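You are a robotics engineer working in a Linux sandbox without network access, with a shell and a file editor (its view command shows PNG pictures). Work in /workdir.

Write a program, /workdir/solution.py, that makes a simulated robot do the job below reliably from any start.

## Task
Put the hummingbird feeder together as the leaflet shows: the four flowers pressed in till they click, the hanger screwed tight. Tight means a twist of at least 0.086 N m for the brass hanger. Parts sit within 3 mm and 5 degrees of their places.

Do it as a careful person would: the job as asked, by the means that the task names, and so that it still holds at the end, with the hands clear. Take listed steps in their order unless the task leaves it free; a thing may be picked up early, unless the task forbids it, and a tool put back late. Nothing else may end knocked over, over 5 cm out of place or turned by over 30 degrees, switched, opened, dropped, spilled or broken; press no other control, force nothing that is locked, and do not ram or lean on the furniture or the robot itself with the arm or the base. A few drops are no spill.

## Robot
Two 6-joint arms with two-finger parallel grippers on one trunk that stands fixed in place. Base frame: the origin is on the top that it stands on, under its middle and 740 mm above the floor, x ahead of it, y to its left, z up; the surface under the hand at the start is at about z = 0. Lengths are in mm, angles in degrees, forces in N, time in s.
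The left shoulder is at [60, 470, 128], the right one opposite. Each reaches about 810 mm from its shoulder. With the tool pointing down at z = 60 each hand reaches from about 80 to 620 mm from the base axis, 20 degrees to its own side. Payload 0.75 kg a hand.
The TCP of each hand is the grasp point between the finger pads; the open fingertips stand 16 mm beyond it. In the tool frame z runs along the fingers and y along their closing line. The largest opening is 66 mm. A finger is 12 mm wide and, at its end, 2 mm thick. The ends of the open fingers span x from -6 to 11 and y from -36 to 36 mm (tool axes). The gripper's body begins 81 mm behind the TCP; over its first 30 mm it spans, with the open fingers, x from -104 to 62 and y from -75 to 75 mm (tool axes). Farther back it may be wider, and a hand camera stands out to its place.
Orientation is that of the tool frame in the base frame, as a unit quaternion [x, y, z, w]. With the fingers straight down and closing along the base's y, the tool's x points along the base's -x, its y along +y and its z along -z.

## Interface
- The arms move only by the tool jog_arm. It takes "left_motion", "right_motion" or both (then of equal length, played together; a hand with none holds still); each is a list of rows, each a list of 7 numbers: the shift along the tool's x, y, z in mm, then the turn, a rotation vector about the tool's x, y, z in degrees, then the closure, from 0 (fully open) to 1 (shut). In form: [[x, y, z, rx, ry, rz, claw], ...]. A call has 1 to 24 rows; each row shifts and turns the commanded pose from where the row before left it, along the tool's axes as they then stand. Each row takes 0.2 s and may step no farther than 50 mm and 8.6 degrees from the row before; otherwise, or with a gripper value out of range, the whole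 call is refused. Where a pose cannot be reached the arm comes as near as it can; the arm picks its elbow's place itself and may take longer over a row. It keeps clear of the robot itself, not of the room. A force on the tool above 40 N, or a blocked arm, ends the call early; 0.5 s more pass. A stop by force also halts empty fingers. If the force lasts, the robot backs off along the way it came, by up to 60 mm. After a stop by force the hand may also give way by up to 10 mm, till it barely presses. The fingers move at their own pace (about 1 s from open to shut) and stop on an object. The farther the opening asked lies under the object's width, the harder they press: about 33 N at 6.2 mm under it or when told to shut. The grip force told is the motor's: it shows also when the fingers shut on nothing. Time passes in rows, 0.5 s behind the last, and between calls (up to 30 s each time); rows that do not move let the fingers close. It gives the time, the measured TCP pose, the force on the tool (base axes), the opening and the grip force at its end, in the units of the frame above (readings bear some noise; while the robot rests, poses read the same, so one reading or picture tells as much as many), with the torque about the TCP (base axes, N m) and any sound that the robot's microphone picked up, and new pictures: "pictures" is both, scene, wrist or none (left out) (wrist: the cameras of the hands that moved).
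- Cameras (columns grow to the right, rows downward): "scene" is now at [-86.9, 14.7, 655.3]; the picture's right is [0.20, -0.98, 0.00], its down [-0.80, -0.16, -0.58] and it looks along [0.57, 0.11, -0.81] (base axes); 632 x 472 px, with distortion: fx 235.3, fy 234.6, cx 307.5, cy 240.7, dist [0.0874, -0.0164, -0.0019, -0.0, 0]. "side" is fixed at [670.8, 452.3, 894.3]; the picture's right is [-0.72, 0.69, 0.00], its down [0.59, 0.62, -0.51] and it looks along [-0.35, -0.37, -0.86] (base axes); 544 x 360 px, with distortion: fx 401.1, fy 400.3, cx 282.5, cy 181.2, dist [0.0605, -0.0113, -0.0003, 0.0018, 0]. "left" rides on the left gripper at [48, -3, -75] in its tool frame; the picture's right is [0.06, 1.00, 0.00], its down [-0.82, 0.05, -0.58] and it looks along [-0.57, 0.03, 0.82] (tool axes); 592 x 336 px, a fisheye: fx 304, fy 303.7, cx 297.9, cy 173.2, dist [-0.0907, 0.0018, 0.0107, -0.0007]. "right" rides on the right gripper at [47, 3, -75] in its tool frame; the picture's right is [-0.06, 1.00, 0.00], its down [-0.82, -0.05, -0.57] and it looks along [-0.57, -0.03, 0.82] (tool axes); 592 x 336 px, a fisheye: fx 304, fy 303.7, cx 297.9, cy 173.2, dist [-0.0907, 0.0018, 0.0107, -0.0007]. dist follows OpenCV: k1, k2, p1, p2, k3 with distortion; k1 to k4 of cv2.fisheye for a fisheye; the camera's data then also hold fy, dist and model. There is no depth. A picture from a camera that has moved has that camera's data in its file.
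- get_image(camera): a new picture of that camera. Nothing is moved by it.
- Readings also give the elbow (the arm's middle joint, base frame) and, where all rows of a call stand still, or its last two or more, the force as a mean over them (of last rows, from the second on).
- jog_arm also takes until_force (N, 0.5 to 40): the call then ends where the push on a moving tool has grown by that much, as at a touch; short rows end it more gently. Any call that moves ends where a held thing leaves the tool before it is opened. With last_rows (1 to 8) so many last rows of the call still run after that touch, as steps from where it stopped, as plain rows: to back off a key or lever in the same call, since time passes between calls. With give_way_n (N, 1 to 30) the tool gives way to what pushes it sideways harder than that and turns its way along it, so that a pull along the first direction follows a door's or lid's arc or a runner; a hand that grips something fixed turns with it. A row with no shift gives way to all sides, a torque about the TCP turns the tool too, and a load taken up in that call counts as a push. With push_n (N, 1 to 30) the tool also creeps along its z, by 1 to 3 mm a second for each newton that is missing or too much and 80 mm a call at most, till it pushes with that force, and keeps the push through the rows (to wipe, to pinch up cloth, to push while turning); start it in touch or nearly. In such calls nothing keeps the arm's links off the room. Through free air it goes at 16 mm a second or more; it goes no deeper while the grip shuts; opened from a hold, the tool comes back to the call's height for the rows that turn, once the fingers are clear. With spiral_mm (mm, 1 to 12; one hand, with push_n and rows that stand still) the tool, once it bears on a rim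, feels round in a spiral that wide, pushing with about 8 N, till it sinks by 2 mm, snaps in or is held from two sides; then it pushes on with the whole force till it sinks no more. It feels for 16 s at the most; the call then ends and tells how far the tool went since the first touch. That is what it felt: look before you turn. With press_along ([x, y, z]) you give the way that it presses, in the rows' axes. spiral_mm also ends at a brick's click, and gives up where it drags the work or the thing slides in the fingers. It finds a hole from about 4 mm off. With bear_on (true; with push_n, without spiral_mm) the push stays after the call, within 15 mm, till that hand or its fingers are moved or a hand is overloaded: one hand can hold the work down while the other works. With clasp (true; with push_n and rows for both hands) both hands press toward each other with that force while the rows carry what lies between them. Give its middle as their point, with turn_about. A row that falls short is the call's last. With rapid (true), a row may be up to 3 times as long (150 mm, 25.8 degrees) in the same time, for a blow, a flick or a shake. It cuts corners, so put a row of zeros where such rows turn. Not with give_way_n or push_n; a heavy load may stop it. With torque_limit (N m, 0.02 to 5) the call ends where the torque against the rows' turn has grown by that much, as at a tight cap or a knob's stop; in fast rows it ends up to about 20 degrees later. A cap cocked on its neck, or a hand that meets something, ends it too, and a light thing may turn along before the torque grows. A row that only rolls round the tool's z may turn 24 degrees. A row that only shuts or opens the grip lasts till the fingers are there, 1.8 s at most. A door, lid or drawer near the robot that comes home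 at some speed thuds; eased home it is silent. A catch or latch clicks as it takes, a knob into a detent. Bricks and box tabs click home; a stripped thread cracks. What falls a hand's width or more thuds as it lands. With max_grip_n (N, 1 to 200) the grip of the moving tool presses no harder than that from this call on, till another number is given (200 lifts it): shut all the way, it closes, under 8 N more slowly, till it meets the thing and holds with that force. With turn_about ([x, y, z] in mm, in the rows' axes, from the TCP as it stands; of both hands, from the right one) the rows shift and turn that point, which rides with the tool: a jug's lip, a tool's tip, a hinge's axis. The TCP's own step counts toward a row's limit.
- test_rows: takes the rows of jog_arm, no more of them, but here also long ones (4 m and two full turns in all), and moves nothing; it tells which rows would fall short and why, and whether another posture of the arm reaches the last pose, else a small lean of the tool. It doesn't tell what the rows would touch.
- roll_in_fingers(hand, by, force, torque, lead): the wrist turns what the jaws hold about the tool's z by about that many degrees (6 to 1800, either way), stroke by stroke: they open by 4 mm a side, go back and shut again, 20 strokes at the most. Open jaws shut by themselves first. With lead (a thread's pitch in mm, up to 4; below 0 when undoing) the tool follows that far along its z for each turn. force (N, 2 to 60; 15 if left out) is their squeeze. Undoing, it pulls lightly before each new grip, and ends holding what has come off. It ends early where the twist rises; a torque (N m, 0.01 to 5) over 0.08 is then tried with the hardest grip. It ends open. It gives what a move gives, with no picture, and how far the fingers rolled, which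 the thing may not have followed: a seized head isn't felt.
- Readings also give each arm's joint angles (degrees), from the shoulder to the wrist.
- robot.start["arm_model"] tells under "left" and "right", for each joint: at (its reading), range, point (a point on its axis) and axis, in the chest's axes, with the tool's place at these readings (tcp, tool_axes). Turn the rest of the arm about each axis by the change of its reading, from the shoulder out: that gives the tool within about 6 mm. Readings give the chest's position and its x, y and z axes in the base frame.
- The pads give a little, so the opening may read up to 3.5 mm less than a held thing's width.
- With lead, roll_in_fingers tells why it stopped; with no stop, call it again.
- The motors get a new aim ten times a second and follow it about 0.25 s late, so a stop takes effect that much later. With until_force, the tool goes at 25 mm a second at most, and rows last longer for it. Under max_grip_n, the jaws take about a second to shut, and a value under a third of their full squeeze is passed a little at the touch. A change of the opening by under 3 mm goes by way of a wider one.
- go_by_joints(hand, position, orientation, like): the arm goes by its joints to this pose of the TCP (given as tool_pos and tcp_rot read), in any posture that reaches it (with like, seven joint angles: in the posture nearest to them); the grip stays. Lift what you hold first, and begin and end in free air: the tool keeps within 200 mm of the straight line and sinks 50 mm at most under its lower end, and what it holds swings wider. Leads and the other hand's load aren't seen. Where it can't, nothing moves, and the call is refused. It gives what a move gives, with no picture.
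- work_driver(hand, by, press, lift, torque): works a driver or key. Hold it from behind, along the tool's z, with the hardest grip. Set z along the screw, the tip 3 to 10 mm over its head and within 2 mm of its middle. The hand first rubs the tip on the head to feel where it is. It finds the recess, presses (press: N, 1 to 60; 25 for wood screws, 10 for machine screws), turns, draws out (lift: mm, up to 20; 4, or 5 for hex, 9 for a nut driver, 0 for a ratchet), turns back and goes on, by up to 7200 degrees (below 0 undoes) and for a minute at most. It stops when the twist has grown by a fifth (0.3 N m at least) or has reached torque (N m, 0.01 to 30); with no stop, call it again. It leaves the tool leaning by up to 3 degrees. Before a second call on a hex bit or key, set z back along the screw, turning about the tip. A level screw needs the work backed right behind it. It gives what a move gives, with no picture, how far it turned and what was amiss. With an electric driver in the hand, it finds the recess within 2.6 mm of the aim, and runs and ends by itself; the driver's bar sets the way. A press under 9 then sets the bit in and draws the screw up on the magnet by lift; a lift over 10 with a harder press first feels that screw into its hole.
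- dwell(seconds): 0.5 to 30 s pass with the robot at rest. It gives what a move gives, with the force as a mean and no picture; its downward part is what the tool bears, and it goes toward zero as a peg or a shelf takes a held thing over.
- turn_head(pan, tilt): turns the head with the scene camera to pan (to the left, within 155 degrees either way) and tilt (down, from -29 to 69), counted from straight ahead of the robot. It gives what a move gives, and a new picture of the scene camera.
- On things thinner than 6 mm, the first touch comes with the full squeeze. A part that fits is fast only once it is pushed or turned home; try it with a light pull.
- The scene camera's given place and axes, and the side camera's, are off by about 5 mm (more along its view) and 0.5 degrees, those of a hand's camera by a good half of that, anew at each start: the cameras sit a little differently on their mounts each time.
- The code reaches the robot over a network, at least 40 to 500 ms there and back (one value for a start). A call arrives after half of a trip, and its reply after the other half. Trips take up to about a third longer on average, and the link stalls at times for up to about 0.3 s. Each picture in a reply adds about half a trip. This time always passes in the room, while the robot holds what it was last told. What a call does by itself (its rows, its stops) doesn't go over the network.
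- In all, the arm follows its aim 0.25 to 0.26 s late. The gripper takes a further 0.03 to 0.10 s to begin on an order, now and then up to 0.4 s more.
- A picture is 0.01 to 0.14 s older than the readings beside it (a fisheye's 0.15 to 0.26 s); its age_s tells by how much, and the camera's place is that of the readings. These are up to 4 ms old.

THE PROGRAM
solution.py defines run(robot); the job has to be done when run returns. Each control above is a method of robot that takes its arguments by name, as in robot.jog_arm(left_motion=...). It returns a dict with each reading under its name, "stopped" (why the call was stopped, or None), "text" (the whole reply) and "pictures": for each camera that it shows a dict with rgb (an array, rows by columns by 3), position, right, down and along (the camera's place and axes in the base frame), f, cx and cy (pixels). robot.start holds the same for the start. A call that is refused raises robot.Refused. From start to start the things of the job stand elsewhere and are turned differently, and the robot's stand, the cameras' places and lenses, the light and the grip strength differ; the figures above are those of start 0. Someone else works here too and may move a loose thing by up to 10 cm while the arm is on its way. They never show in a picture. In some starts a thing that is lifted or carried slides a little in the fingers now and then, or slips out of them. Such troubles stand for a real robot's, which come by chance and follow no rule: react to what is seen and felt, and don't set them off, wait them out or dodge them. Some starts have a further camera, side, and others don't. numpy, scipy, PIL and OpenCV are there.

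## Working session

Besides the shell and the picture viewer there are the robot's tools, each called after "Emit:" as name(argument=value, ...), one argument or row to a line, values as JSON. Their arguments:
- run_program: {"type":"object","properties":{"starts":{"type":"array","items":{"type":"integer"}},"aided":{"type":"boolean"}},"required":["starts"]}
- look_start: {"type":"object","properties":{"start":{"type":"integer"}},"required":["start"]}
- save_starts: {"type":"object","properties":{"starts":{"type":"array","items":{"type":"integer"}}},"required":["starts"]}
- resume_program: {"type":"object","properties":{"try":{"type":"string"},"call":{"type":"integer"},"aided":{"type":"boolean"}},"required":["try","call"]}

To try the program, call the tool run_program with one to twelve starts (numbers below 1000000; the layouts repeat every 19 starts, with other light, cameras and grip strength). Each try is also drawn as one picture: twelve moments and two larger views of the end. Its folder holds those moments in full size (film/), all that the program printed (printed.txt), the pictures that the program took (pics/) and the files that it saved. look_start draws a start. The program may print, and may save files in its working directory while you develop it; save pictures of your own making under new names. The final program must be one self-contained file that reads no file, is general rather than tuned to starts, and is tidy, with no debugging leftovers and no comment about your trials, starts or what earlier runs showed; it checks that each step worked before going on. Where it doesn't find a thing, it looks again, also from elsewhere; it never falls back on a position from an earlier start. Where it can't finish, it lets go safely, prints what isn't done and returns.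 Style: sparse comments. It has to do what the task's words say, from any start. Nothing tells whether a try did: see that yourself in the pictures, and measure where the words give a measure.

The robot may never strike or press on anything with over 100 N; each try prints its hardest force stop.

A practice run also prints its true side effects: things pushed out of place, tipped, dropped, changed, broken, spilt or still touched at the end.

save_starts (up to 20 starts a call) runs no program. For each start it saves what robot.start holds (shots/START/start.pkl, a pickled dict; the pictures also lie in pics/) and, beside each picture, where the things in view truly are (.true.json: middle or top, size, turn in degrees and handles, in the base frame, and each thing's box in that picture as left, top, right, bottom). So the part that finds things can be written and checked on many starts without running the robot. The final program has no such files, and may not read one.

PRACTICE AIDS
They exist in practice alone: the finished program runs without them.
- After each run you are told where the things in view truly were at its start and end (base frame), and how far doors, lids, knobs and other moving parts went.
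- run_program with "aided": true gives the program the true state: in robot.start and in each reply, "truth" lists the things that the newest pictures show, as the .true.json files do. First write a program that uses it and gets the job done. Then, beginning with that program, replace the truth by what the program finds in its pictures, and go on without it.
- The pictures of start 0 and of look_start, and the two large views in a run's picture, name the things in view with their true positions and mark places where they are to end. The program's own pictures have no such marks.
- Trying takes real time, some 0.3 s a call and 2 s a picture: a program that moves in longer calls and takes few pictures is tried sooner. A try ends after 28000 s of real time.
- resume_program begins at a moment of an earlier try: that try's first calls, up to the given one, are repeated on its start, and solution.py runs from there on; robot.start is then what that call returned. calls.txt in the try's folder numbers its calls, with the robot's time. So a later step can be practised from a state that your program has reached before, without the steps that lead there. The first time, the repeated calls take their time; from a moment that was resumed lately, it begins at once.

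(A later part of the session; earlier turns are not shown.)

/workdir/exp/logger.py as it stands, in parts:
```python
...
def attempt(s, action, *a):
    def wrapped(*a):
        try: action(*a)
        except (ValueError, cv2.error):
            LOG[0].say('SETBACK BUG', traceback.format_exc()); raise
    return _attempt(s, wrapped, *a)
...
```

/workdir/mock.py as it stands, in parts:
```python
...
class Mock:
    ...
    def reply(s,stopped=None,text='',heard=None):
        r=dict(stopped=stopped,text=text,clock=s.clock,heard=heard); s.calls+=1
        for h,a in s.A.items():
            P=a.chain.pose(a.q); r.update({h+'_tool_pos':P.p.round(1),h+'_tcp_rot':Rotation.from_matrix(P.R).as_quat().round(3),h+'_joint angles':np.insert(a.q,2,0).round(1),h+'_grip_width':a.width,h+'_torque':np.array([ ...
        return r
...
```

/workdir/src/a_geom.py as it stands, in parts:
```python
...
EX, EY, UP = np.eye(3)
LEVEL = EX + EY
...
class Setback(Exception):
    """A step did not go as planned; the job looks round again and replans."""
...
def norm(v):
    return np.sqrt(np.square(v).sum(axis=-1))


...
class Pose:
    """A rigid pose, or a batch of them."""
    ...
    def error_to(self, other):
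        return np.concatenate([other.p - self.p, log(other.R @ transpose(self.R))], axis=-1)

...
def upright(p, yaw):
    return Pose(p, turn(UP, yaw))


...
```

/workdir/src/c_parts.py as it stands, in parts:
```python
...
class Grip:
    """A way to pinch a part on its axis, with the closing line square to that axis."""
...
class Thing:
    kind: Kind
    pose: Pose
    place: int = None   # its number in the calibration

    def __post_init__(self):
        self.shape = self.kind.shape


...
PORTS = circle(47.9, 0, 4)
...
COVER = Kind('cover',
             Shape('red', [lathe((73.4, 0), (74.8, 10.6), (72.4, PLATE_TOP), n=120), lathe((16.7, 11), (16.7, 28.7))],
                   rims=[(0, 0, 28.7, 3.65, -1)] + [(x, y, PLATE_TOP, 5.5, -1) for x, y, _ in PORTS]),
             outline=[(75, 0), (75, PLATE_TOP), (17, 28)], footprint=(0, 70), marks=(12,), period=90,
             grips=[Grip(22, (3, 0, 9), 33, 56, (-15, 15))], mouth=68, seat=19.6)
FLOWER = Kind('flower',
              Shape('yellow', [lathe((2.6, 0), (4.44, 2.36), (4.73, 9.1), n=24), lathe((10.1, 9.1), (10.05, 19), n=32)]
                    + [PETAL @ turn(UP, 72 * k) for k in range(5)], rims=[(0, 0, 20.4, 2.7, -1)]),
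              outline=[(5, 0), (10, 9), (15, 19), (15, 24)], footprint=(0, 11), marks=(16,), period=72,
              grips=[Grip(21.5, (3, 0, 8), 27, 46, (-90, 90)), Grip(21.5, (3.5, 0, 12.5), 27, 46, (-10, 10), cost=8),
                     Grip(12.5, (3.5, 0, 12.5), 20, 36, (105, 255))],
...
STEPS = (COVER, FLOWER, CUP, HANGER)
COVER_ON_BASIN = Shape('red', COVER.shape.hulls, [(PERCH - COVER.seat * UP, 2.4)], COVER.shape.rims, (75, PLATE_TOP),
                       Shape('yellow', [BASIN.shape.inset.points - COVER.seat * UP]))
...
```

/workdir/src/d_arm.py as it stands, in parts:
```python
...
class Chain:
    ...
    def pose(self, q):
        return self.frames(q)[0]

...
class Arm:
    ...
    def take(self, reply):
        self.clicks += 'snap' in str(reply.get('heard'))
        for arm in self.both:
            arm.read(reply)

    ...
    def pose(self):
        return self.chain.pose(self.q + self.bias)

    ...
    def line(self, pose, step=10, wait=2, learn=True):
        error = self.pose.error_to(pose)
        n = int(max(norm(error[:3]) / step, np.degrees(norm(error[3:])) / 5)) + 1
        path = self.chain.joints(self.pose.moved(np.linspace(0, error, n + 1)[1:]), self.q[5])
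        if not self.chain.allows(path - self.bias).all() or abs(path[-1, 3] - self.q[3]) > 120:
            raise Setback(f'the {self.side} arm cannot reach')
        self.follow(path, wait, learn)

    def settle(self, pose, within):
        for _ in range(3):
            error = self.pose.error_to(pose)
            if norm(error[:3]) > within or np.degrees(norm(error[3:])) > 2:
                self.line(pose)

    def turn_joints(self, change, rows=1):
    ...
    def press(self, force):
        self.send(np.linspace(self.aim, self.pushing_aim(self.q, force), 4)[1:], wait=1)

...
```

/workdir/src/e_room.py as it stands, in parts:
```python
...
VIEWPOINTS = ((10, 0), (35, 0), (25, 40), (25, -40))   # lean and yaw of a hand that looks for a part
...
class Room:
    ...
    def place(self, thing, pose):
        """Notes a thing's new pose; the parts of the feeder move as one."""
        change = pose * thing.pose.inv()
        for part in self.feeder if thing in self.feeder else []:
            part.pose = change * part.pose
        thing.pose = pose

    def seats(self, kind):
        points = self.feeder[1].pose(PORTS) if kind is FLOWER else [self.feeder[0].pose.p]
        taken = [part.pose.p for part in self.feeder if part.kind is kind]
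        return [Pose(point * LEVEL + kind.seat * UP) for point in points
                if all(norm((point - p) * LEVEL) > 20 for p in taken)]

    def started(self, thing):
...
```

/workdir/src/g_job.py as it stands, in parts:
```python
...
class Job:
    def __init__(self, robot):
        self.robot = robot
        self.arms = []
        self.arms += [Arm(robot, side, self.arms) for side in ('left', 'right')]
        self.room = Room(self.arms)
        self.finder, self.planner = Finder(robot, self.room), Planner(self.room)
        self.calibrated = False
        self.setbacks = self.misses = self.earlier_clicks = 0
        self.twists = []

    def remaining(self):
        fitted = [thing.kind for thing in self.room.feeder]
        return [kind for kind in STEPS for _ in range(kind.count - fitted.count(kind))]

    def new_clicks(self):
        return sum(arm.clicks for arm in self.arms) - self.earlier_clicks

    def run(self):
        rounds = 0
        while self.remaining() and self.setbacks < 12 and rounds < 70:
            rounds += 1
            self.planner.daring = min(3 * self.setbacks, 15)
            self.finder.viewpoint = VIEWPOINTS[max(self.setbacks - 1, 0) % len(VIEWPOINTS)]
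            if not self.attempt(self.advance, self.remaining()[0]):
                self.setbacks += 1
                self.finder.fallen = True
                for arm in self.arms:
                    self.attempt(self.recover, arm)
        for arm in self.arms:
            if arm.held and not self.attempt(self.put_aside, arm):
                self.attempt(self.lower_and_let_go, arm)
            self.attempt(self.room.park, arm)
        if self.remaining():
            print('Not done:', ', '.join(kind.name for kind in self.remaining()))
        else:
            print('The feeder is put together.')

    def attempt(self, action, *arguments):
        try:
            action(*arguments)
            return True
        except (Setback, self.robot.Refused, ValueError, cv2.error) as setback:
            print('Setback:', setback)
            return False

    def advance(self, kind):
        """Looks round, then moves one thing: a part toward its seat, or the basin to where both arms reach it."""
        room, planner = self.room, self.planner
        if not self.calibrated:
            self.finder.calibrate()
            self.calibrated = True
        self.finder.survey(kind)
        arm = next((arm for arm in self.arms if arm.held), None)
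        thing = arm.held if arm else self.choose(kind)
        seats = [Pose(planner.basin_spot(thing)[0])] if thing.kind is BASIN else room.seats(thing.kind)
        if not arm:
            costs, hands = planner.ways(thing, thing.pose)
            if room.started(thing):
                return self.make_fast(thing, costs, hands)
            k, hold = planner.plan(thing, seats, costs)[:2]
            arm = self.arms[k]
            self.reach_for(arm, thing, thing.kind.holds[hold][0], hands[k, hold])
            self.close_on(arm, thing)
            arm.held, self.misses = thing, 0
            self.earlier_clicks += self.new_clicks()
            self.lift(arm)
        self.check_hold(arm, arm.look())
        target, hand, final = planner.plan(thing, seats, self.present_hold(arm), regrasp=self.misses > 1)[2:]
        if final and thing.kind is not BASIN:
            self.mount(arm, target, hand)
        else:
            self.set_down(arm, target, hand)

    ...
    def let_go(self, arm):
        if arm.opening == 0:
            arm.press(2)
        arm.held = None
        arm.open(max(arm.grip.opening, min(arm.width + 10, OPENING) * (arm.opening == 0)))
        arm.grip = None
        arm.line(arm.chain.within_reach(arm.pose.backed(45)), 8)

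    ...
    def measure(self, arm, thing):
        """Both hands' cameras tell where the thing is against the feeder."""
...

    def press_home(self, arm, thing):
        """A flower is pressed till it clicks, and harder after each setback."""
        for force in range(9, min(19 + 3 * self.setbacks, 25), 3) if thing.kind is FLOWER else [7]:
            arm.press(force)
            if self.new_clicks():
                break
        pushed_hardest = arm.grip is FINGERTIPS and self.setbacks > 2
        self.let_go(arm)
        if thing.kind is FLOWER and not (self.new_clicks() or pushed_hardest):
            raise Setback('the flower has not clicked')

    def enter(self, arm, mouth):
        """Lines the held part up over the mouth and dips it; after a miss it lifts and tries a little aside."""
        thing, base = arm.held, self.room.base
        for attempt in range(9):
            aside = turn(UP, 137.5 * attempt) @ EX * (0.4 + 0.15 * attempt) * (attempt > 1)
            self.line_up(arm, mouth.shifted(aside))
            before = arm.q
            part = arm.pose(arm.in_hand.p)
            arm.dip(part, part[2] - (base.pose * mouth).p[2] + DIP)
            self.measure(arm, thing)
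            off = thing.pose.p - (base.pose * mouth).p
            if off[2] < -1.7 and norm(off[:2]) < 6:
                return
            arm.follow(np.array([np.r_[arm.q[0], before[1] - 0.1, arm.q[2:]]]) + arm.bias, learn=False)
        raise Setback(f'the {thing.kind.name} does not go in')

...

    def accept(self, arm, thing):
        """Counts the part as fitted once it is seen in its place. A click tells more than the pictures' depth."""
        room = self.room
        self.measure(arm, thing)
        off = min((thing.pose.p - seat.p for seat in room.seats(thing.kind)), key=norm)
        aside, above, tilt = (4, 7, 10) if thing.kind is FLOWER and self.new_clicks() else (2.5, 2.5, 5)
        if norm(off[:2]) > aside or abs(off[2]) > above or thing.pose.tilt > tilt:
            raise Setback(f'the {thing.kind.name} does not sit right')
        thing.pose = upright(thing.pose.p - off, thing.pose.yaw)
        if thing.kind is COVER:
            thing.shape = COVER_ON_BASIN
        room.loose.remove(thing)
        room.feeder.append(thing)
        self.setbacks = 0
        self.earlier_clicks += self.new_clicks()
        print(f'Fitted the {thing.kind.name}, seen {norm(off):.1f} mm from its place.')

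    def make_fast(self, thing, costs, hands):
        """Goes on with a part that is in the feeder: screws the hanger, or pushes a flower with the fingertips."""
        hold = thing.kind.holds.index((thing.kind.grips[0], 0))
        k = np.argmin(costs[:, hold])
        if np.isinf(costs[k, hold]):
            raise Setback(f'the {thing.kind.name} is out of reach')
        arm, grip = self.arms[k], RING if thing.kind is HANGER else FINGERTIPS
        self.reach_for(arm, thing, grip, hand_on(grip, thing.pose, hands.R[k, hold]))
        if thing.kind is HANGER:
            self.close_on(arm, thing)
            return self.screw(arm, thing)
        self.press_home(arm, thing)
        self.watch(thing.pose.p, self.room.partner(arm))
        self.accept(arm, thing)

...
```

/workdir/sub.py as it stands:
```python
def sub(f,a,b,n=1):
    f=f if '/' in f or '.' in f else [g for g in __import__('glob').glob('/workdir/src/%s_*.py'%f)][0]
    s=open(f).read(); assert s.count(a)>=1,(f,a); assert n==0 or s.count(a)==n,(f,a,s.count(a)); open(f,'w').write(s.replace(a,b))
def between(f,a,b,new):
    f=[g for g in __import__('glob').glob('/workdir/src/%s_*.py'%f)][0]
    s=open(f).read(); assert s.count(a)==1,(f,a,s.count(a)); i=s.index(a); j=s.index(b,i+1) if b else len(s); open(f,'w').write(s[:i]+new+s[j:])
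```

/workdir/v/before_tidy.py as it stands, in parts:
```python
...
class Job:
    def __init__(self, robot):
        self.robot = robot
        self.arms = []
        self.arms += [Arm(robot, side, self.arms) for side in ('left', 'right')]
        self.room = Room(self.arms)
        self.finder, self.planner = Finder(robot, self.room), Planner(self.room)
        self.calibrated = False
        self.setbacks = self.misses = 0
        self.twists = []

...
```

```bash
cd /workdir; cat > e2.py <<'E'
from sub import *
sub('c',"grips=[Grip(21.5, (3, 0, 8), 27, 46, (-90, 90)), Grip(21.5, (3.5, 0, 12.5), 27, 46, (-10, 10), cost=8),",
        "grips=[Grip(21.5, (3, 0, 10), 27, 46, (-90, 90)), Grip(21.5, (3.5, 0, 12.5), 27, 46, (-10, 10), cost=8),")
sub('c',"""    place: int = None   # its number in the calibration
""","""    place: int = None   # its number in the calibration
    pushes: int = 0     # how often it has been pushed again for want of a click
""")
sub('d',"""        self.clicks += 'snap' in str(reply.get('heard'))
""","""        heard = str(reply.get('heard'))
        self.clicks += heard.count('snap') - heard.count('pop')
""")
sub('d',"""        for _ in range(3):
            error = self.pose.error_to(pose)
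            if norm(error[:3]) > within or np.degrees(norm(error[3:])) > 2:
                self.line(pose)
""","""        for leniency in (1, 1, 1.4, 1.8, 2.2, 2.6):
            error = self.pose.error_to(pose)
            if norm(error[:3]) < within * leniency and np.degrees(norm(error[3:])) < 2 * leniency:
                break
            self.line(pose)
""")
sub('e',"""    def seats(self, kind):
        points = self.feeder[1].pose(PORTS) if kind is FLOWER else [self.feeder[0].pose.p]
        taken = [part.pose.p for part in self.feeder if part.kind is kind]
        return [Pose(point * LEVEL + kind.seat * UP) for point in points
                if all(norm((point - p) * LEVEL) > 20 for p in taken)]
""","""    def fitted(self, kind):
        return [part for part in self.feeder if part.kind is kind]

    def seats(self, kind):
        points = self.feeder[1].pose(PORTS) if kind is FLOWER else [self.feeder[0].pose.p]
        return [Pose(point * LEVEL + kind.seat * UP) for point in points
                if all(norm((point - part.pose.p) * LEVEL) > 20 for part in self.fitted(kind))]
""")
sub('g',"self.setbacks = self.misses = self.earlier_clicks = 0","self.setbacks = self.misses = 0")
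between('g',"    def remaining(self):","    def attempt(self, action",'''    def remaining(self):
        return [kind for kind in STEPS for _ in range(kind.count - len(self.room.fitted(kind)))]

    def spare_clicks(self):
        """Flowers that have clicked and not popped out again, less those counted as fitted."""
        return sum(arm.clicks for arm in self.arms) - len(self.room.fitted(FLOWER))

    def run(self):
        rounds = 0
        while self.remaining() and self.setbacks < 12 and rounds < 70:
            rounds += 1
            self.planner.daring = min(3 * self.setbacks, 15)
            self.finder.viewpoint = VIEWPOINTS[max(self.setbacks - 1, 0) % len(VIEWPOINTS)]
            if self.attempt(self.advance, self.remaining()[0]):
                self.doubt_flowers()
            else:
                self.setbacks += 1
                self.finder.fallen = True
                for arm in self.arms:
                    self.attempt(self.recover, arm)
        for arm in self.arms:
            if arm.held and not self.attempt(self.put_aside, arm):
                self.attempt(self.lower_and_let_go, arm)
            self.attempt(self.room.park, arm)
        undone = [kind.name for kind in self.remaining()] + ["a flower's click"] * -self.spare_clicks()
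        print('Not done: ' + ', '.join(undone) if undone else 'The feeder is put together.')

    def doubt_flowers(self):
        """While a click is lacking, the flowers count as loose in turn, the latest first, and are pushed again."""
        flower = min(reversed(self.room.fitted(FLOWER)), key=lambda flower: flower.pushes, default=None)
        if flower and flower.pushes < 2 and self.spare_clicks() < 0:
            print('A click is lacking.')
            flower.pushes += 1
            self.room.feeder.remove(flower)
            self.room.loose.append(flower)

''')
sub('g',"""            self.earlier_clicks += self.new_clicks()
            self.lift""","""            self.lift""")
between('g',"    def press_home(self","    def enter(self",'''    def press_home(self, arm, thing):
        for force in range(9, 19 if arm.held else 25, 3) if thing.kind is FLOWER else [7]:
            if thing.kind is not FLOWER or self.spare_clicks() < 1:
                arm.press(force)
        self.let_go(arm)

''')
between('g',"    def accept(self","    def make_fast(self",'''    def accept(self, arm, thing):
        """Counts the part as fitted once it is seen in its place. For a flower the click tells more than the eye."""
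        room = self.room
        self.measure(arm, thing)
        off = min((thing.pose.p - seat.p for seat in room.seats(thing.kind)), key=norm)
        within = (2.5, 2.5, 5) if thing.kind is not FLOWER else (4, 7, 10) if self.spare_clicks() < 1 else 20
        if np.greater([norm(off[:2]), abs(off[2]), thing.pose.tilt], within).any():
            raise Setback(f'the {thing.kind.name} does not sit right')
        thing.pose = upright(thing.pose.p - off, thing.pose.yaw)
        if thing.kind is COVER:
            thing.shape = COVER_ON_BASIN
        room.loose.remove(thing)
        room.feeder.append(thing)
        self.setbacks = 0
        print(f'The {thing.kind.name} is in, seen {norm(off):.1f} mm from its place.')

''')
E
python e2.py; python t38.py; n=$(grep -n "does not go in" runs/019_start3024/notes.txt | head -1 | cut -d: -f1); k=$(grep -n " mount " runs/019_start3024/notes.txt | tail -2 | head -1 | cut -d: -f1); sed -n "$((k-3)),$((n+60))p" runs/019_start3024/notes.txt | grep -v "locate ->\|line_up" | cut -c1-260 | sed 's/(true \[[^]]*\] [-0-9.]* [0-9]* (20.00 48.00)/(cov/' | head -120
```

```text
unused attr told 1876
Counter({110: 61, 120: 6, 150: 4, 130: 4, 180: 2, 140: 2, 200: 2, 190: 1, 170: 1})
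1827 199 s.log.append(dict(call=name, args=k, r=s.last, aim={a.side: a.aim.copy() for a in s.arms}, play={a.side: a.play.copy() for a in s.arms}, trim={a.side: a.trim.copy() for a in s.arms}))
1828 187 extra = [l for l in r['text'].split('\n') if l and not l.startswith(('left_', 'right_', 'clock', 'chest', 'head pan', 'left joints allow', 'right joints allow', 'truth'))]
1834 149 pic['jpg'] = cv2.imencode('.jpg', p['rgb'][..., ::-1], [cv2.IMWRITE_JPEG_QUALITY, 96, cv2.IMWRITE_JPEG_SAMPLING_FACTOR, 0x111111])[1]
1836 200 s.pics.append(dict(h=h, pic=pic, truth=r.get('truth'), r=s.last, n=len(s.log), bias={a.side: a.bias.copy() for a in s.arms}, mount={a.side: a.mount.__dict__ for a in s.arms}, fits=[]))
1843 154 print('[%d %.0fs p%d]' % (len(s.log), s.last.get('clock', 0), len(s.pics) - 1) + ' ' * s.depth, *[text(x) for x in a], file=s.out, flush=True)
1854 132 if isinstance(x, Pose): return '<%d poses>' % len(x) if x.p.ndim > 1 else '<%.1f %.1f %.1f y%.0f t%.1f>' % (*x.p, x.yaw, x.tilt)
1887 204 if view.n is not None: LOG[0].pics[view.n]['fits'].append((kind.name.split()[-1] if found.shape is not COVER_ON_BASIN else 'feeder', found.pose.__dict__, view.pose.__dict__, found.share, found.count))
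1895 136 return 'true', np.array(t['centre']), t['yaw'], t['tilt'], t['foot_top_z'], 'err', thing.pose(thing.kind.shape.middle) - t['centre']
1902 153 for _n in 'advance reach_for close_on lift set_down let_go recover put_aside lower_and_let_go mount enter line_up accept make_fast screw stroke'.split():
1913 132 trace(Job, 'check_hold', False, lambda r, s, arm, view: (*note_fit(view, arm.held.kind, r), 'in hand', arm.in_hand, 'w', arm.width))
1914 151 trace(Job, 'measure', False, lambda r, s, arm, thing: (thing, s.room.base, 'rel', s.room.base.pose.inv() * thing.pose, true(thing), true(s.room.base)))
1918 156 trace(Finder, 'register', False, lambda r, s, thing, sights: (thing, true(thing), *([a.bias for a in s.room.arms] if thing.kind in (BASIN, COVER) else [])))
1921 134 trace(Room, 'travel', False, lambda r, s, arm, goal: (arm, goal, 'err', goal.error_to(arm.pose) * [1, 1, 1, 57.3, 57.3, 57.3], arm.q))
1922 172 trace(Arm, 'line', False, lambda r, s, goal, *a: (s, goal, 'err', goal.error_to(s.pose) * [1, 1, 1, 57.3, 57.3, 57.3], 'F', np.array(LOG[0].last[s.side + '_wrist_force'])))
1924 145 trace(Arm, 'dip', False, lambda r, s, point, depth: (s, depth, s.pose(s.in_hand.p) - point, 'F', np.array(LOG[0].last[s.side + '_wrist_force'])))
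1933 187 if s.grip is HANGER.grips[0] and not s.held and s.opening == 0 and len(aims): LOG[0].say('tw', s.q[5], s.twist, s.pose.p, 'F', np.array(LOG[0].last[s.side + '_wrist_force']), s.width)
[296 440s p121]   line -> right <491.6 -129.0 97.7 y-130 t179.8> err [-0.6  1.2  0.1  0.  -0.1  0.1] F [-0.1  0.1 -3.8]
[297 440s p122]  check_hold -> p122 hanger fit<490.8 -128.4 36.1 y50 t0.2> 0.86/36 in hand <0.7 -0.1 61.7 y180 t179.9> w 4.60
[297 440s p122]  plan -> 1 (grip66 0) <221.5 -27.9 70.3 y0 t0.0> <221.5 -27.9 132.3 y-105 t180.0> True
[297 440s p122]  mount right <221.5 -27.9 70.3 y0 t0.0> <221.5 -27.9 132.3 y-105 t180.0>
[298 444s p122]   travel -> right <221.5 -27.3 157.2 y-105 t179.9> err [-2.1  1.5 -5.1 -0.7  0.4  0.2] [70.6 23.9 71.5 -0.8 84.9 -3.1]
[299 449s p122]   travel -> left <265.2 156.3 135.0 y78 t135.0> err [ 0.4  0.9 -0.3  0.1 -0.1 -0.1] [-37.   -4.4 125.9 -53.6  51.4  99.4]
[299 449s p122]   enter right <-0.0 0.0 57.9 y-60 t0.0>
[301 449s p124]      check_hold -> p123 hanger fit<218.7 -28.0 90.1 y75 t1.0> 0.53/21 in hand <0.9 -0.0 61.7 y180 t179.9> w 4.60
[301 449s p124]     measure -> hanger<218.7 -30.7 90.8 y75 t1.0> cover<220.8 -27.6 19.6 y60 t0.0> rel <-3.8 0.3 71.2 y15 t1.0> (true [220. -28. 133.] -105.00 1 (91.00 175.00) err [-1.  -2.1 -1.7]) (cov err [-0.2 -0.6 -0
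[302 451s p124]     line -> right <221.1 -23.7 143.6 y-105 t179.9> err [ 0.5 -0.9  1.6  0.1  0.1 -0. ] F [-0.3  1.3  1.6]
[304 451s p126]      check_hold -> p125 hanger fit<219.7 -30.6 84.1 y75 t0.1> 0.49/21 in hand <3.5 -0.7 61.1 y180 t179.9> w 4.60
[304 451s p126]     measure -> hanger<220.2 -32.3 83.8 y75 t0.1> cover<220.8 -27.4 19.6 y60 t0.0> rel <-4.5 -1.9 64.2 y15 t0.1> (true [223. -26. 126.] -105.00 0 (85.00 168.00) err [-2.7 -6.3 -1.7]) (cov err [-0.2 -0.4 -
[306 454s p126]     nudge -> right [0.8 5.4 0. ] [-0.2  0.1 -1.7]
[308 454s p128]      check_hold -> p127 hanger fit<219.4 -27.6 82.0 y75 t1.2> 0.24/8 in hand <7.9 -0.7 61.4 y180 t179.9> w 4.60
[308 454s p128]     measure -> hanger<220.6 -26.7 82.0 y75 t1.2> cover<220.7 -27.9 19.6 y60 t0.0> rel <1.0 0.7 62.4 y15 t1.2> (true [223. -21. 125.] -105.00 2 (82.00 167.00) err [-2.3 -6.5 -2.5]) (cov err [-0.3 -0.9 -0.
[311 459s p128]     nudge -> right [ 0.2 -0.8  0. ] [ 0.8  0.2 -0.9]
[312 460s p128]    dip -> right 10.12 [ 0.   1.3 -4. ] F [-0.1  0.1  8.9]
[314 460s p130]     check_hold -> p129 hanger fit<220.2 -27.7 77.2 y75 t0.9> 0.21/7 in hand <7.9 -0.6 61.4 y180 t179.9> w 4.60
[314 460s p130]    measure -> hanger<221.7 -25.8 76.8 y75 t0.9> cover<221.0 -27.8 19.6 y60 t0.0> rel <2.0 0.3 57.2 y15 t0.9> (true [224. -21. 120.] -105.00 1 (78.00 162.00) err [-2.2 -5.5 -2.8]) (cov err [-0.  -0.8 -0. 
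[317 462s p132]      check_hold -> p131 hanger fit<221.8 -26.9 81.1 y75 t1.2> 0.00/0 in hand <7.7 -0.5 61.8 y180 t179.9> w 4.60
[317 462s p132]     measure -> hanger<222.0 -27.0 81.5 y75 t1.2> cover<220.8 -27.9 19.6 y60 t0.0> rel <1.3 -0.6 61.9 y15 t1.2> (true [224. -22. 124.] -105.00 2 (82.00 167.00) err [-2.  -5.9 -2. ]) (cov err [-0.2 -0.9 -0
[320 467s p132]     nudge -> right [-1.  -0.4  0. ] [-0.7 -0.1  1.5]
[321 469s p132]    dip -> right 12.07 [ 1.2  0.9 -5.8] F [-3.1 -4.7  5.6]
[323 469s p134]     check_hold -> p133 hanger fit<220.0 -27.8 77.2 y75 t1.2> 0.19/8 in hand <7.8 -0.7 61.4 y180 t179.9> w 4.60
[323 469s p134]    measure -> hanger<221.5 -26.5 76.9 y75 t1.2> cover<220.7 -27.8 19.6 y60 t0.0> rel <1.5 -0.1 57.3 y15 t1.2> (true [224. -21. 120.] -105.00 2 (78.00 162.00) err [-2.  -6.2 -2.6]) (cov err [-0.3 -0.8 -0.
[326 471s p136]      check_hold -> p135 hanger fit<222.3 -24.2 83.9 y75 t1.9> 0.39/15 in hand <7.6 -0.8 61.7 y180 t179.9> w 4.60
[326 471s p136]     measure -> hanger<222.9 -25.9 84.5 y75 t1.9> cover<220.9 -27.6 19.6 y60 t0.0> rel <2.5 -0.9 64.9 y15 t1.9> (true [225. -22. 127.] -105.00 2 (85.00 169.00) err [-1.8 -5.3 -2.1]) (cov err [-0.1 -0.6 -0
[329 475s p136]     nudge -> right [-1.2 -1.4  0. ] [0.6 0.1 0.5]
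[331 475s p138]      check_hold -> p137 hanger fit<221.6 -25.8 85.0 y75 t1.7> 0.41/16 in hand <7.6 -0.8 61.1 y180 t179.9> w 4.60
[331 475s p138]     measure -> hanger<222.1 -28.0 85.0 y75 t1.7> cover<220.7 -27.5 19.6 y60 t0.0> rel <0.2 -1.5 65.4 y15 t1.7> (true [225. -23. 128.] -105.00 2 (85.00 170.00) err [-2.6 -6.2 -2.5]) (cov err [-0.3 -0.5 -0
[334 480s p138]     nudge -> right [-0.5  0.9  0. ] [ 0.3 -0.1  0.1]
[335 482s p138]    dip -> right 14.09 [-0.9 -1.7 -7.5] F [-2.8 -7.6  8. ]
[337 482s p140]     check_hold -> p139 hanger fit<221.1 -29.3 77.5 y75 t1.4> 0.27/15 in hand <8.5 -0.8 61.0 y180 t179.9> w 4.60
[337 482s p140]    measure -> hanger<221.0 -28.7 76.9 y75 t1.4> cover<220.8 -28.1 19.6 y60 t0.0> rel <-0.4 -0.5 57.3 y15 t1.4> (true [224. -22. 120.] -105.00 2 (78.00 162.00) err [-2.2 -7.2 -2.6]) (cov err [-0.2 -1.1 -0
[340 484s p142]      check_hold -> p141 hanger fit<220.7 -25.9 86.2 y75 t2.0> 0.42/16 in hand <8.2 -0.7 61.7 y180 t179.9> w 4.60
[340 484s p142]     measure -> hanger<221.2 -28.4 86.6 y75 t2.0> cover<220.8 -27.8 19.6 y60 t0.0> rel <-0.2 -0.7 67.0 y15 t2.0> (true [224. -23. 129.] -105.00 2 (87.00 172.00) err [-2.2 -6.7 -2. ]) (cov err [-0.2 -0.8 -
[341 486s p142]     line -> right <222.0 -18.0 143.8 y-105 t179.9> err [-1.2  1.6  0.5  0.2 -0.1  0.1] F [-2.2 -7.6 -2.5]
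[343 486s p144]      check_hold -> p143 hanger fit<218.9 -22.7 83.0 y75 t0.2> 0.43/16 in hand <8.8 -0.9 61.3 y180 t179.9> w 4.60
[343 486s p144]     measure -> hanger<219.3 -25.4 82.7 y75 t0.2> cover<220.7 -27.7 19.6 y60 t0.0> rel <1.3 2.4 63.1 y15 t0.2> (true [222. -18. 126.] -105.00 0 (84.00 167.00) err [-2.8 -7.5 -2.8]) (cov err [-0.3 -0.7 -0.
[346 490s p144]     nudge -> right [ 1.2 -1.1  0. ] [ 1.  -0.2  0.1]
[348 490s p146]      check_hold -> p145 hanger fit<221.2 -23.7 82.8 y75 t0.5> 0.45/17 in hand <9.3 -0.8 61.6 y180 t179.9> w 4.60
[348 490s p146]     measure -> hanger<221.5 -26.5 82.8 y75 t0.5> cover<220.6 -27.8 19.6 y60 t0.0> rel <1.5 -0.1 63.2 y15 t0.5> (true [224. -19. 126.] -105.00 0 (84.00 167.00) err [-2.9 -7.5 -2.7]) (cov err [-0.4 -0.8 -0
[351 495s p146]     nudge -> right [-1. -0.  0.] [-0.2 -0.1  0.5]
[352 496s p146]    dip -> right 12.29 [ 1.8  1.2 -6.1] F [-1.7 -6.2  1.7]
[354 496s p148]     check_hold -> p147 hanger fit<222.5 -24.6 77.1 y75 t0.8> 0.25/12 in hand <9.2 -0.7 61.5 y180 t179.9> w 4.60
[354 496s p148]    measure -> hanger<221.9 -25.1 76.4 y75 t0.8> cover<220.9 -27.8 19.6 y60 t0.0> rel <2.9 0.4 56.8 y16 t0.8> (true [224. -17. 120.] -105.00 1 (78.00 162.00) err [-2.3 -7.6 -3.1]) (cov err [-0.1 -0.8 -0. 
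[357 498s p150]      check_hold -> p149 hanger fit<223.1 -19.1 85.8 y75 t1.2> 0.50/17 in hand <6.7 0.3 62.3 y180 t179.9> w 4.60
[357 498s p150]     measure -> hanger<223.4 -21.9 87.1 y75 t1.2> cover<220.7 -27.4 19.6 y60 t0.0> rel <6.2 0.4 67.5 y15 t1.2> (true [225. -15. 130.] -105.00 1 (88.00 172.00) err [-2.2 -7.4 -2.4]) (cov err [-0.3 -0.4 -0.
[358 501s p150]     line -> right <222.0 -18.8 143.5 y-105 t179.9> err [ 1.7 -0.  -0.   0.  -0.2  0.1] F [ 2.4  7.4 -0.8]
[360 501s p152]      check_hold -> p151 hanger fit<222.0 -27.8 82.4 y75 t0.2> 0.23/11 in hand <9.3 -0.8 61.0 y180 t179.9> w 4.60
[360 501s p152]     measure -> hanger<222.3 -27.9 81.8 y75 t0.2> cover<220.7 -27.9 19.6 y60 t0.0> rel <0.9 -1.4 62.2 y15 t0.2> (true [225. -20. 125.] -105.00 0 (83.00 166.00) err [-2.9 -7.9 -2.7]) (cov err [-0.3 -0.9 -0
[363 505s p152]     nudge -> right [-1.8 -0.6  0. ] [ 0.4 -0.4  0.2]
[365 505s p154]      check_hold -> p153 hanger fit<220.9 -27.8 82.0 y75 t0.3> 0.31/15 in hand <9.2 -0.7 61.6 y180 t179.9> w 4.60
[365 505s p154]     measure -> hanger<220.8 -28.8 81.6 y75 t0.3> cover<220.8 -27.8 19.6 y60 t0.0> rel <-1.0 -0.5 62.0 y15 t0.3> (true [224. -21. 125.] -105.00 0 (83.00 166.00) err [-3.  -7.8 -2.9]) (cov err [-0.2 -0.8 -
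[366 508s p154]    dip -> right 10.61 [ 0.  -0.8 -5.2] F [-3.1 -6.   5.8]
[368 508s p156]     check_hold -> p155 hanger fit<220.8 -28.8 76.5 y75 t0.9> 0.29/13 in hand <9.3 -0.7 62.0 y180 t179.9> w 4.60
[368 508s p156]    measure -> hanger<220.8 -29.5 76.2 y75 t0.9> cover<221.0 -27.7 19.6 y60 t0.0> rel <-1.7 -0.7 56.6 y16 t0.9> (true [224. -22. 120.] -105.00 1 (78.00 162.00) err [-2.9 -7.  -3.3]) (cov err [-0.  -0.7 -0
[371 510s p158]      check_hold -> p157 hanger fit<221.5 -29.1 81.9 y75 t0.4> 0.24/12 in hand <9.1 -0.6 62.3 y180 t179.9> w 4.60
[371 510s p158]     measure -> hanger<221.6 -29.8 82.5 y75 t0.4> cover<220.8 -27.7 19.6 y60 t0.0> rel <-1.4 -1.7 62.9 y15 t0.4> (true [224. -22. 125.] -105.00 1 (84.00 167.00) err [-2.2 -7.7 -2. ]) (cov err [-0.2 -0.7 -
[374 514s p158]     nudge -> right [0.4 3.1 0. ] [-1.3 -0.1  1. ]
[376 514s p160]      check_hold -> p159 hanger fit<219.3 -27.2 83.5 y75 t0.9> 0.25/9 in hand <9.1 -0.8 61.6 y180 t179.9> w 4.60
[376 514s p160]     measure -> hanger<220.8 -26.9 83.5 y75 t0.9> cover<220.9 -27.7 19.6 y60 t0.0> rel <0.6 0.5 63.9 y15 t0.9> (true [224. -20. 126.] -105.00 1 (85.00 168.00) err [-2.7 -7.3 -2.1]) (cov err [-0.1 -0.7 -0.
[379 519s p160]     nudge -> right [1.3 0.3 0. ] [2.5 1.4 0.4]
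[380 521s p160]    dip -> right 12.88 [-0.1 -1.3 -7.1] F [-1.8 -5.4  5.7]
[382 521s p162]     check_hold -> p161 hanger fit<224.4 -26.1 76.8 y75 t0.3> 0.14/6 in hand <9.1 -0.9 61.7 y180 t179.9> w 4.60
[382 521s p162]    measure -> hanger<224.6 -26.2 76.6 y75 t0.3> cover<220.9 -27.8 19.6 y60 t0.0> rel <3.2 -2.4 57.0 y16 t0.3> (true [227. -19. 120.] -105.00 1 (78.00 161.00) err [-2.2 -7.2 -2.9]) (cov err [-0.1 -0.8 -0.
[385 523s p164]      check_hold -> p163 hanger fit<225.1 -25.1 85.2 y75 t0.8> 0.56/20 in hand <6.1 0.4 62.0 y180 t179.9> w 4.60
[385 523s p164]     measure -> hanger<225.9 -27.1 86.2 y75 t0.8> cover<220.6 -27.6 19.6 y60 t0.0> rel <3.0 -4.3 66.6 y15 t0.8> (true [228. -21. 129.] -105.00 1 (87.00 171.00) err [-2.2 -6.7 -2.3]) (cov err [-0.4 -0.6 -0
[386 525s p164]     line -> right <220.7 -19.2 143.5 y-105 t179.9> err [ 0.5 -1.7 -1.2 -0.2  0.2 -0. ] F [-0.9 -2.7 -1.1]
[388 525s p166]      check_hold -> p165 hanger fit<219.4 -29.5 81.3 y75 t0.3> 0.36/16 in hand <7.8 -0.8 61.0 y180 t179.9> w 4.60
[388 525s p166]     measure -> hanger<219.6 -28.6 80.7 y75 t0.3> cover<220.7 -27.6 19.6 y60 t0.0> rel <-1.5 0.5 61.1 y15 t0.3> (true [222. -22. 123.] -105.00 1 (82.00 165.00) err [-2.3 -6.5 -1.8]) (cov err [-0.3 -0.6 -0
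[391 530s p166]     nudge -> right [-0.   1.7  0. ] [-0.6  0.1 -0.6]
[393 530s p168]      check_hold -> p167 hanger fit<218.5 -28.1 80.1 y75 t0.1> 0.29/13 in hand <7.8 -0.5 61.6 y180 t179.9> w 4.60
[393 530s p168]     measure -> hanger<219.2 -27.0 80.0 y75 t0.1> cover<220.6 -27.8 19.6 y60 t0.0> rel <-0.1 1.7 60.4 y15 t0.1> (true [222. -21. 123.] -105.00 0 (81.00 165.00) err [-2.8 -6.  -2.5]) (cov err [-0.4 -0.8 -0
[394 532s p168]    dip -> right 8.97 [ 0.8 -0.4 -2.9] F [-1.7 -6.9  4.8]
[396 532s p170]     check_hold -> p169 hanger fit<219.4 -28.2 77.0 y75 t0.4> 0.33/15 in hand <7.9 -0.8 61.7 y180 t179.9> w 4.60
[396 532s p170]    measure -> hanger<219.8 -27.2 76.3 y75 t0.4> cover<220.8 -27.9 19.6 y59 t0.0> rel <0.1 1.2 56.7 y16 t0.4> (true [222. -21. 120.] -104.00 0 (78.00 162.00) err [-2.2 -6.  -3.2]) (cov err [-0.2 -0.9 -0. 
[399 534s p172]      check_hold -> p171 hanger fit<219.9 -26.9 79.8 y75 t0.2> 0.32/14 in hand <7.7 -0.5 62.5 y180 t179.9> w 4.60
[399 534s p172]     measure -> hanger<219.9 -27.3 80.8 y75 t0.2> cover<220.9 -27.7 19.6 y60 t0.0> rel <-0.2 1.0 61.2 y16 t0.2> (true [222. -21. 124.] -104.00 0 (82.00 165.00) err [-2.1 -6.2 -2.7]) (cov err [-0.1 -0.7 -0
[402 539s p172]     nudge -> right [ 1.8 -1.3  0. ] [ 0.2 -0.5  1. ]
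[404 539s p174]      check_hold -> p173 hanger fit<220.3 -29.8 81.8 y75 t0.7> 0.26/9 in hand <7.9 -0.6 61.5 y180 t179.9> w 4.60
[404 539s p174]     measure -> hanger<221.9 -29.1 81.9 y75 t0.7> cover<220.7 -27.7 19.6 y60 t0.0> rel <-0.7 -1.7 62.3 y15 t0.7> (true [224. -22. 125.] -104.00 1 (83.00 166.00) err [-2.4 -6.7 -2.6]) (cov err [-0.3 -0.7 -
[405 541s p174]    dip -> right 10.91 [ 0.3  1.6 -4.8] F [-0.6 -3.3  6.6]
[407 541s p176]     check_hold -> p175 hanger fit<221.8 -28.6 77.1 y75 t0.7> 0.25/11 in hand <7.9 -0.6 61.4 y180 t179.9> w 4.60
[407 541s p176]    measure -> hanger<222.3 -27.3 76.5 y75 t0.7> cover<220.8 -27.7 19.6 y59 t0.0> rel <1.1 -1.0 56.9 y16 t0.7> (true [224. -21. 120.] -104.00 1 (78.00 162.00) err [-2.1 -5.9 -3. ]) (cov err [-0.2 -0.7 -0.
[410 543s p178]      check_hold -> p177 hanger fit<219.8 -29.5 81.2 y75 t0.8> 0.35/12 in hand <7.6 -0.6 62.0 y180 t179.9> w 4.60
[410 543s p178]     measure -> hanger<221.6 -28.2 81.7 y75 t0.8> cover<220.8 -27.7 19.6 y60 t0.0> rel <-0.0 -1.0 62.1 y15 t0.8> (true [223. -22. 124.] -104.00 0 (83.00 166.00) err [-1.9 -6.  -1.8]) (cov err [-0.2 -0.7 -
[413 548s p178]     nudge -> right [-0.4  2.5  0. ] [0.6 0.6 0.3]
[415 548s p180]      check_hold -> p179 hanger fit<221.2 -23.3 82.0 y75 t0.9> 0.41/16 in hand <7.7 -0.8 61.5 y180 t179.9> w 4.60
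[415 548s p180]     measure -> hanger<221.2 -26.4 82.4 y75 t0.9> cover<220.7 -27.7 19.6 y60 t0.0> rel <1.4 0.3 62.8 y15 t0.9> (true [223. -20. 125.] -105.00 1 (83.00 167.00) err [-2.3 -6.7 -2.1]) (cov err [-0.3 -0.7 -0.
[416 550s p180]    dip -> right 11.45 [-1.9 -3.5 -4.8] F [-2.5 -7.   7.5]
[418 550s p182]     check_hold -> p181 hanger fit<219.2 -27.1 77.6 y75 t0.9> 0.33/14 in hand <9.1 -0.6 61.0 y180 t179.9> w 4.60
[418 550s p182]    measure -> hanger<219.4 -29.6 76.2 y75 t0.9> cover<220.9 -27.7 19.6 y60 t0.0> rel <-2.4 0.3 56.6 y15 t0.9> (true [222. -22. 120.] -105.00 1 (78.00 162.00) err [-2.7 -6.9 -3.3]) (cov err [-0.1 -0.7 -0.
[419 552s p182]    SETBACK the hanger does not go in
[419 552s p182] recover left
[419 552s p182] recover right
[419 552s p182]  lift right
[420 554s p182]   line -> right <220.3 -20.1 166.2 y-105 t179.5> err [ 0.1  0.3  1.7  0.2 -0.1  0.1] F [ 0.1  0.9 -3.2]
[420 554s p182] advance hanger
[420 554s p182]  survey hanger
[421 559s p182]   travel -> left <299.9 470.1 228.1 y180 t180.0> err [ 0.9 -0.5 -0.6 -0.4 -0.2 -0.3] [ -0.1 -22.5 113.    0.8  89.3   1.5]
[422 563s p182]   travel -> right <299.9 -469.9 228.1 y180 t180.0> err [ 0.6 -0.7  2.4 -0.1 -0.3 -0.3] [  0.3 -22.5 112.3  -1.   89.4   2.2]
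[424 564s p184]  check_hold -> p184 hanger fit<293.8 -471.4 168.0 y-0 t0.3> 0.27/14 in hand <8.8 -0.6 62.4 y180 t179.9> w 4.60
[424 564s p184]  plan -> 1 (grip66 0) <220.9 -27.7 70.3 y0 t0.0> <220.9 -27.7 132.3 y-135 t180.0> True
[424 564s p184]  mount right <220.9 -27.7 70.3 y0 t0.0> <220.9 -27.7 132.3 y-135 t180.0>
[425 570s p184]   travel -> right <226.6 -21.1 157.9 y-135 t179.9> err [-1.1  4.7  0.7 -0.   0.2  0.2] [70.3 25.7 67.4 -0.8 86.5 26.7]
[426 574s p184]   travel -> left <125.8 127.2 151.2 y123 t140.0> err [ 0.5  0.2 -0.8 -0.3 -0.1  0.1] [-91.2 -18.1 133.9  39.3  35.3 -58.8]
[426 574s p184]   enter right <-0.0 0.0 57.9 y-60 t0.0>
[428 574s p186]      check_hold -> p185 hanger fit<220.5 -20.2 96.3 y45 t0.1> 0.50/17 in hand <6.7 0.6 62.4 y180 t179.9> w 4.60
[428 574s p186]     measure -> hanger<226.2 -20.4 98.0 y45 t0.1> cover<220.2 -27.2 19.6 y59 t0.0> rel <8.9 -1.7 78.4 y-14 t0.1> (true [226. -17. 140.] -135.00 0 (98.00 182.00) err [ 0.3 -3.3 -1.5]) (cov err [-0.8 -0.2 -
[429 577s p186]     line -> right <219.7 -22.5 143.2 y-135 t179.9> err [ 2.3  0.4  0.2  0.  -0.1 -0.1] F [4.5 9.5 0.9]
[431 577s p188]      check_hold -> p187 hanger fit<221.3 -23.4 82.7 y45 t0.1> 0.50/21 in hand <1.6 -0.4 60.7 y180 t179.9> w 4.60
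[431 577s p188]     measure -> hanger<222.5 -24.9 83.1 y45 t0.1> cover<220.6 -27.1 19.6 y60 t0.0> rel <2.8 -0.5 63.5 y-15 t0.1> (true [223. -23. 125.] -135.00 0 (83.00 166.00) err [-0.5 -1.9 -1.4]) (cov err [-0.4 -0.1 -
[434 581s p188]     nudge -> right [-1.7 -1.7  0. ] [-0.9 -1.6 -0.1]
[436 581s p190]      check_hold -> p189 hanger fit<218.7 -26.8 83.0 y45 t0.4> 0.51/23 in hand <1.7 -0.5 60.4 y180 t179.9> w 4.60
[436 581s p190]     measure -> hanger<220.1 -28.0 83.1 y45 t0.4> cover<220.6 -27.0 19.6 y60 t0.0> rel <-1.2 -0.1 63.5 y-15 t0.4> (true [220. -26. 125.] -135.00 1 (83.00 167.00) err [ 0.2 -1.7 -1.4]) (cov err [-0.4  0.  
[439 586s p190]     nudge -> right [0.7 1.5 0. ] [-0.5  0.3  0.7]
[441 586s p192]      check_hold -> p191 hanger fit<218.3 -24.7 83.7 y45 t0.1> 0.53/21 in hand <2.1 0.2 60.3 y180 t179.9> w 4.60
[441 586s p192]     measure -> hanger<220.0 -25.7 83.5 y45 t0.1> cover<220.7 -27.2 19.6 y60 t0.0> rel <1.0 1.3 63.9 y-15 t0.1> (true [220. -25. 125.] -135.00 0 (83.00 167.00) err [ 0.  -0.8 -1. ]) (cov err [-0.3 -0.2 -0
[444 590s p192]     nudge -> right [ 0.9 -1.   0. ] [-0.2 -0.6 -0.7]
```

```bash
cd /workdir && ls && wc -l src/*.py && cat build.sh mk.sh && ls runs | tail -30
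```

```text
__pycache__
an1.py
build.sh
dev.py
e1.py
e2.py
exp
kin.py
lg.py
mk.sh
mock.py
mont.py
obs.pkl
old
pics
plot.py
runs
shots
show.py
shp.py
sk.sh
solution.py
src
start0
sub.py
summ.py
t1.py
t10.py
t11.py
t12.py
t13.py
t14.py
t15.py
t16.py
t17.py
t18.py
t19.py
t2.py
t20.py
t21.py
t22.py
t23.py
t24.py
t25.py
t26.py
t27.py
t28.py
t29.py
t3.py
t30.py
t31.py
t32.py
t33.py
t34.py
t35.py
t36.py
t37.py
t38.py
t39.py
t4.py
t40.py
t41.py
t42.py
t43.py
t44.py
t45.py
t5.py
t6.py
t7.py
t8.py
t9.py
v
  149 src/a_geom.py
  293 src/b_vision.py
  163 src/c_parts.py
  315 src/d_arm.py
  345 src/e_room.py
  109 src/f_plan.py
  442 src/g_job.py
 1816 total
#!/bin/bash
# usage: build.sh [extra files]
cat src/[a-z]_*.py "$@" > solution.py; python3 -m py_compile solution.py && wc -l solution.py
#!/bin/bash
# mk.sh slip shoves starts... : two mock processes, output in v/mock_a.txt, v/mock_b.txt
export OMP_NUM_THREADS=1 OPENBLAS_NUM_THREADS=1; s=$1; h=$2; shift 2; a=(); b=(); i=0
for n in "$@"; do if (( i++ % 2 )); then b+=($n); else a+=($n); fi; done
python3 -u mock.py $s $h ${a[@]} > v/mock_a.txt 2>&1 &
sleep 1; python3 -u mock.py $s $h ${b[@]} > v/mock_b.txt 2>&1; wait
017_start200
017_start201
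017_start203
017_start204
017_start206
017_start207
018_start3002
018_start3003
018_start3004
018_start3005
018_start3006
018_start3007
018_start3008
018_start3009
018_start3010
018_start3011
018_start3012
018_start3013
019_start3014
019_start3015
019_start3016
019_start3017
019_start3018
019_start3019
019_start3020
019_start3021
019_start3022
019_start3023
019_start3024
019_start3025
```

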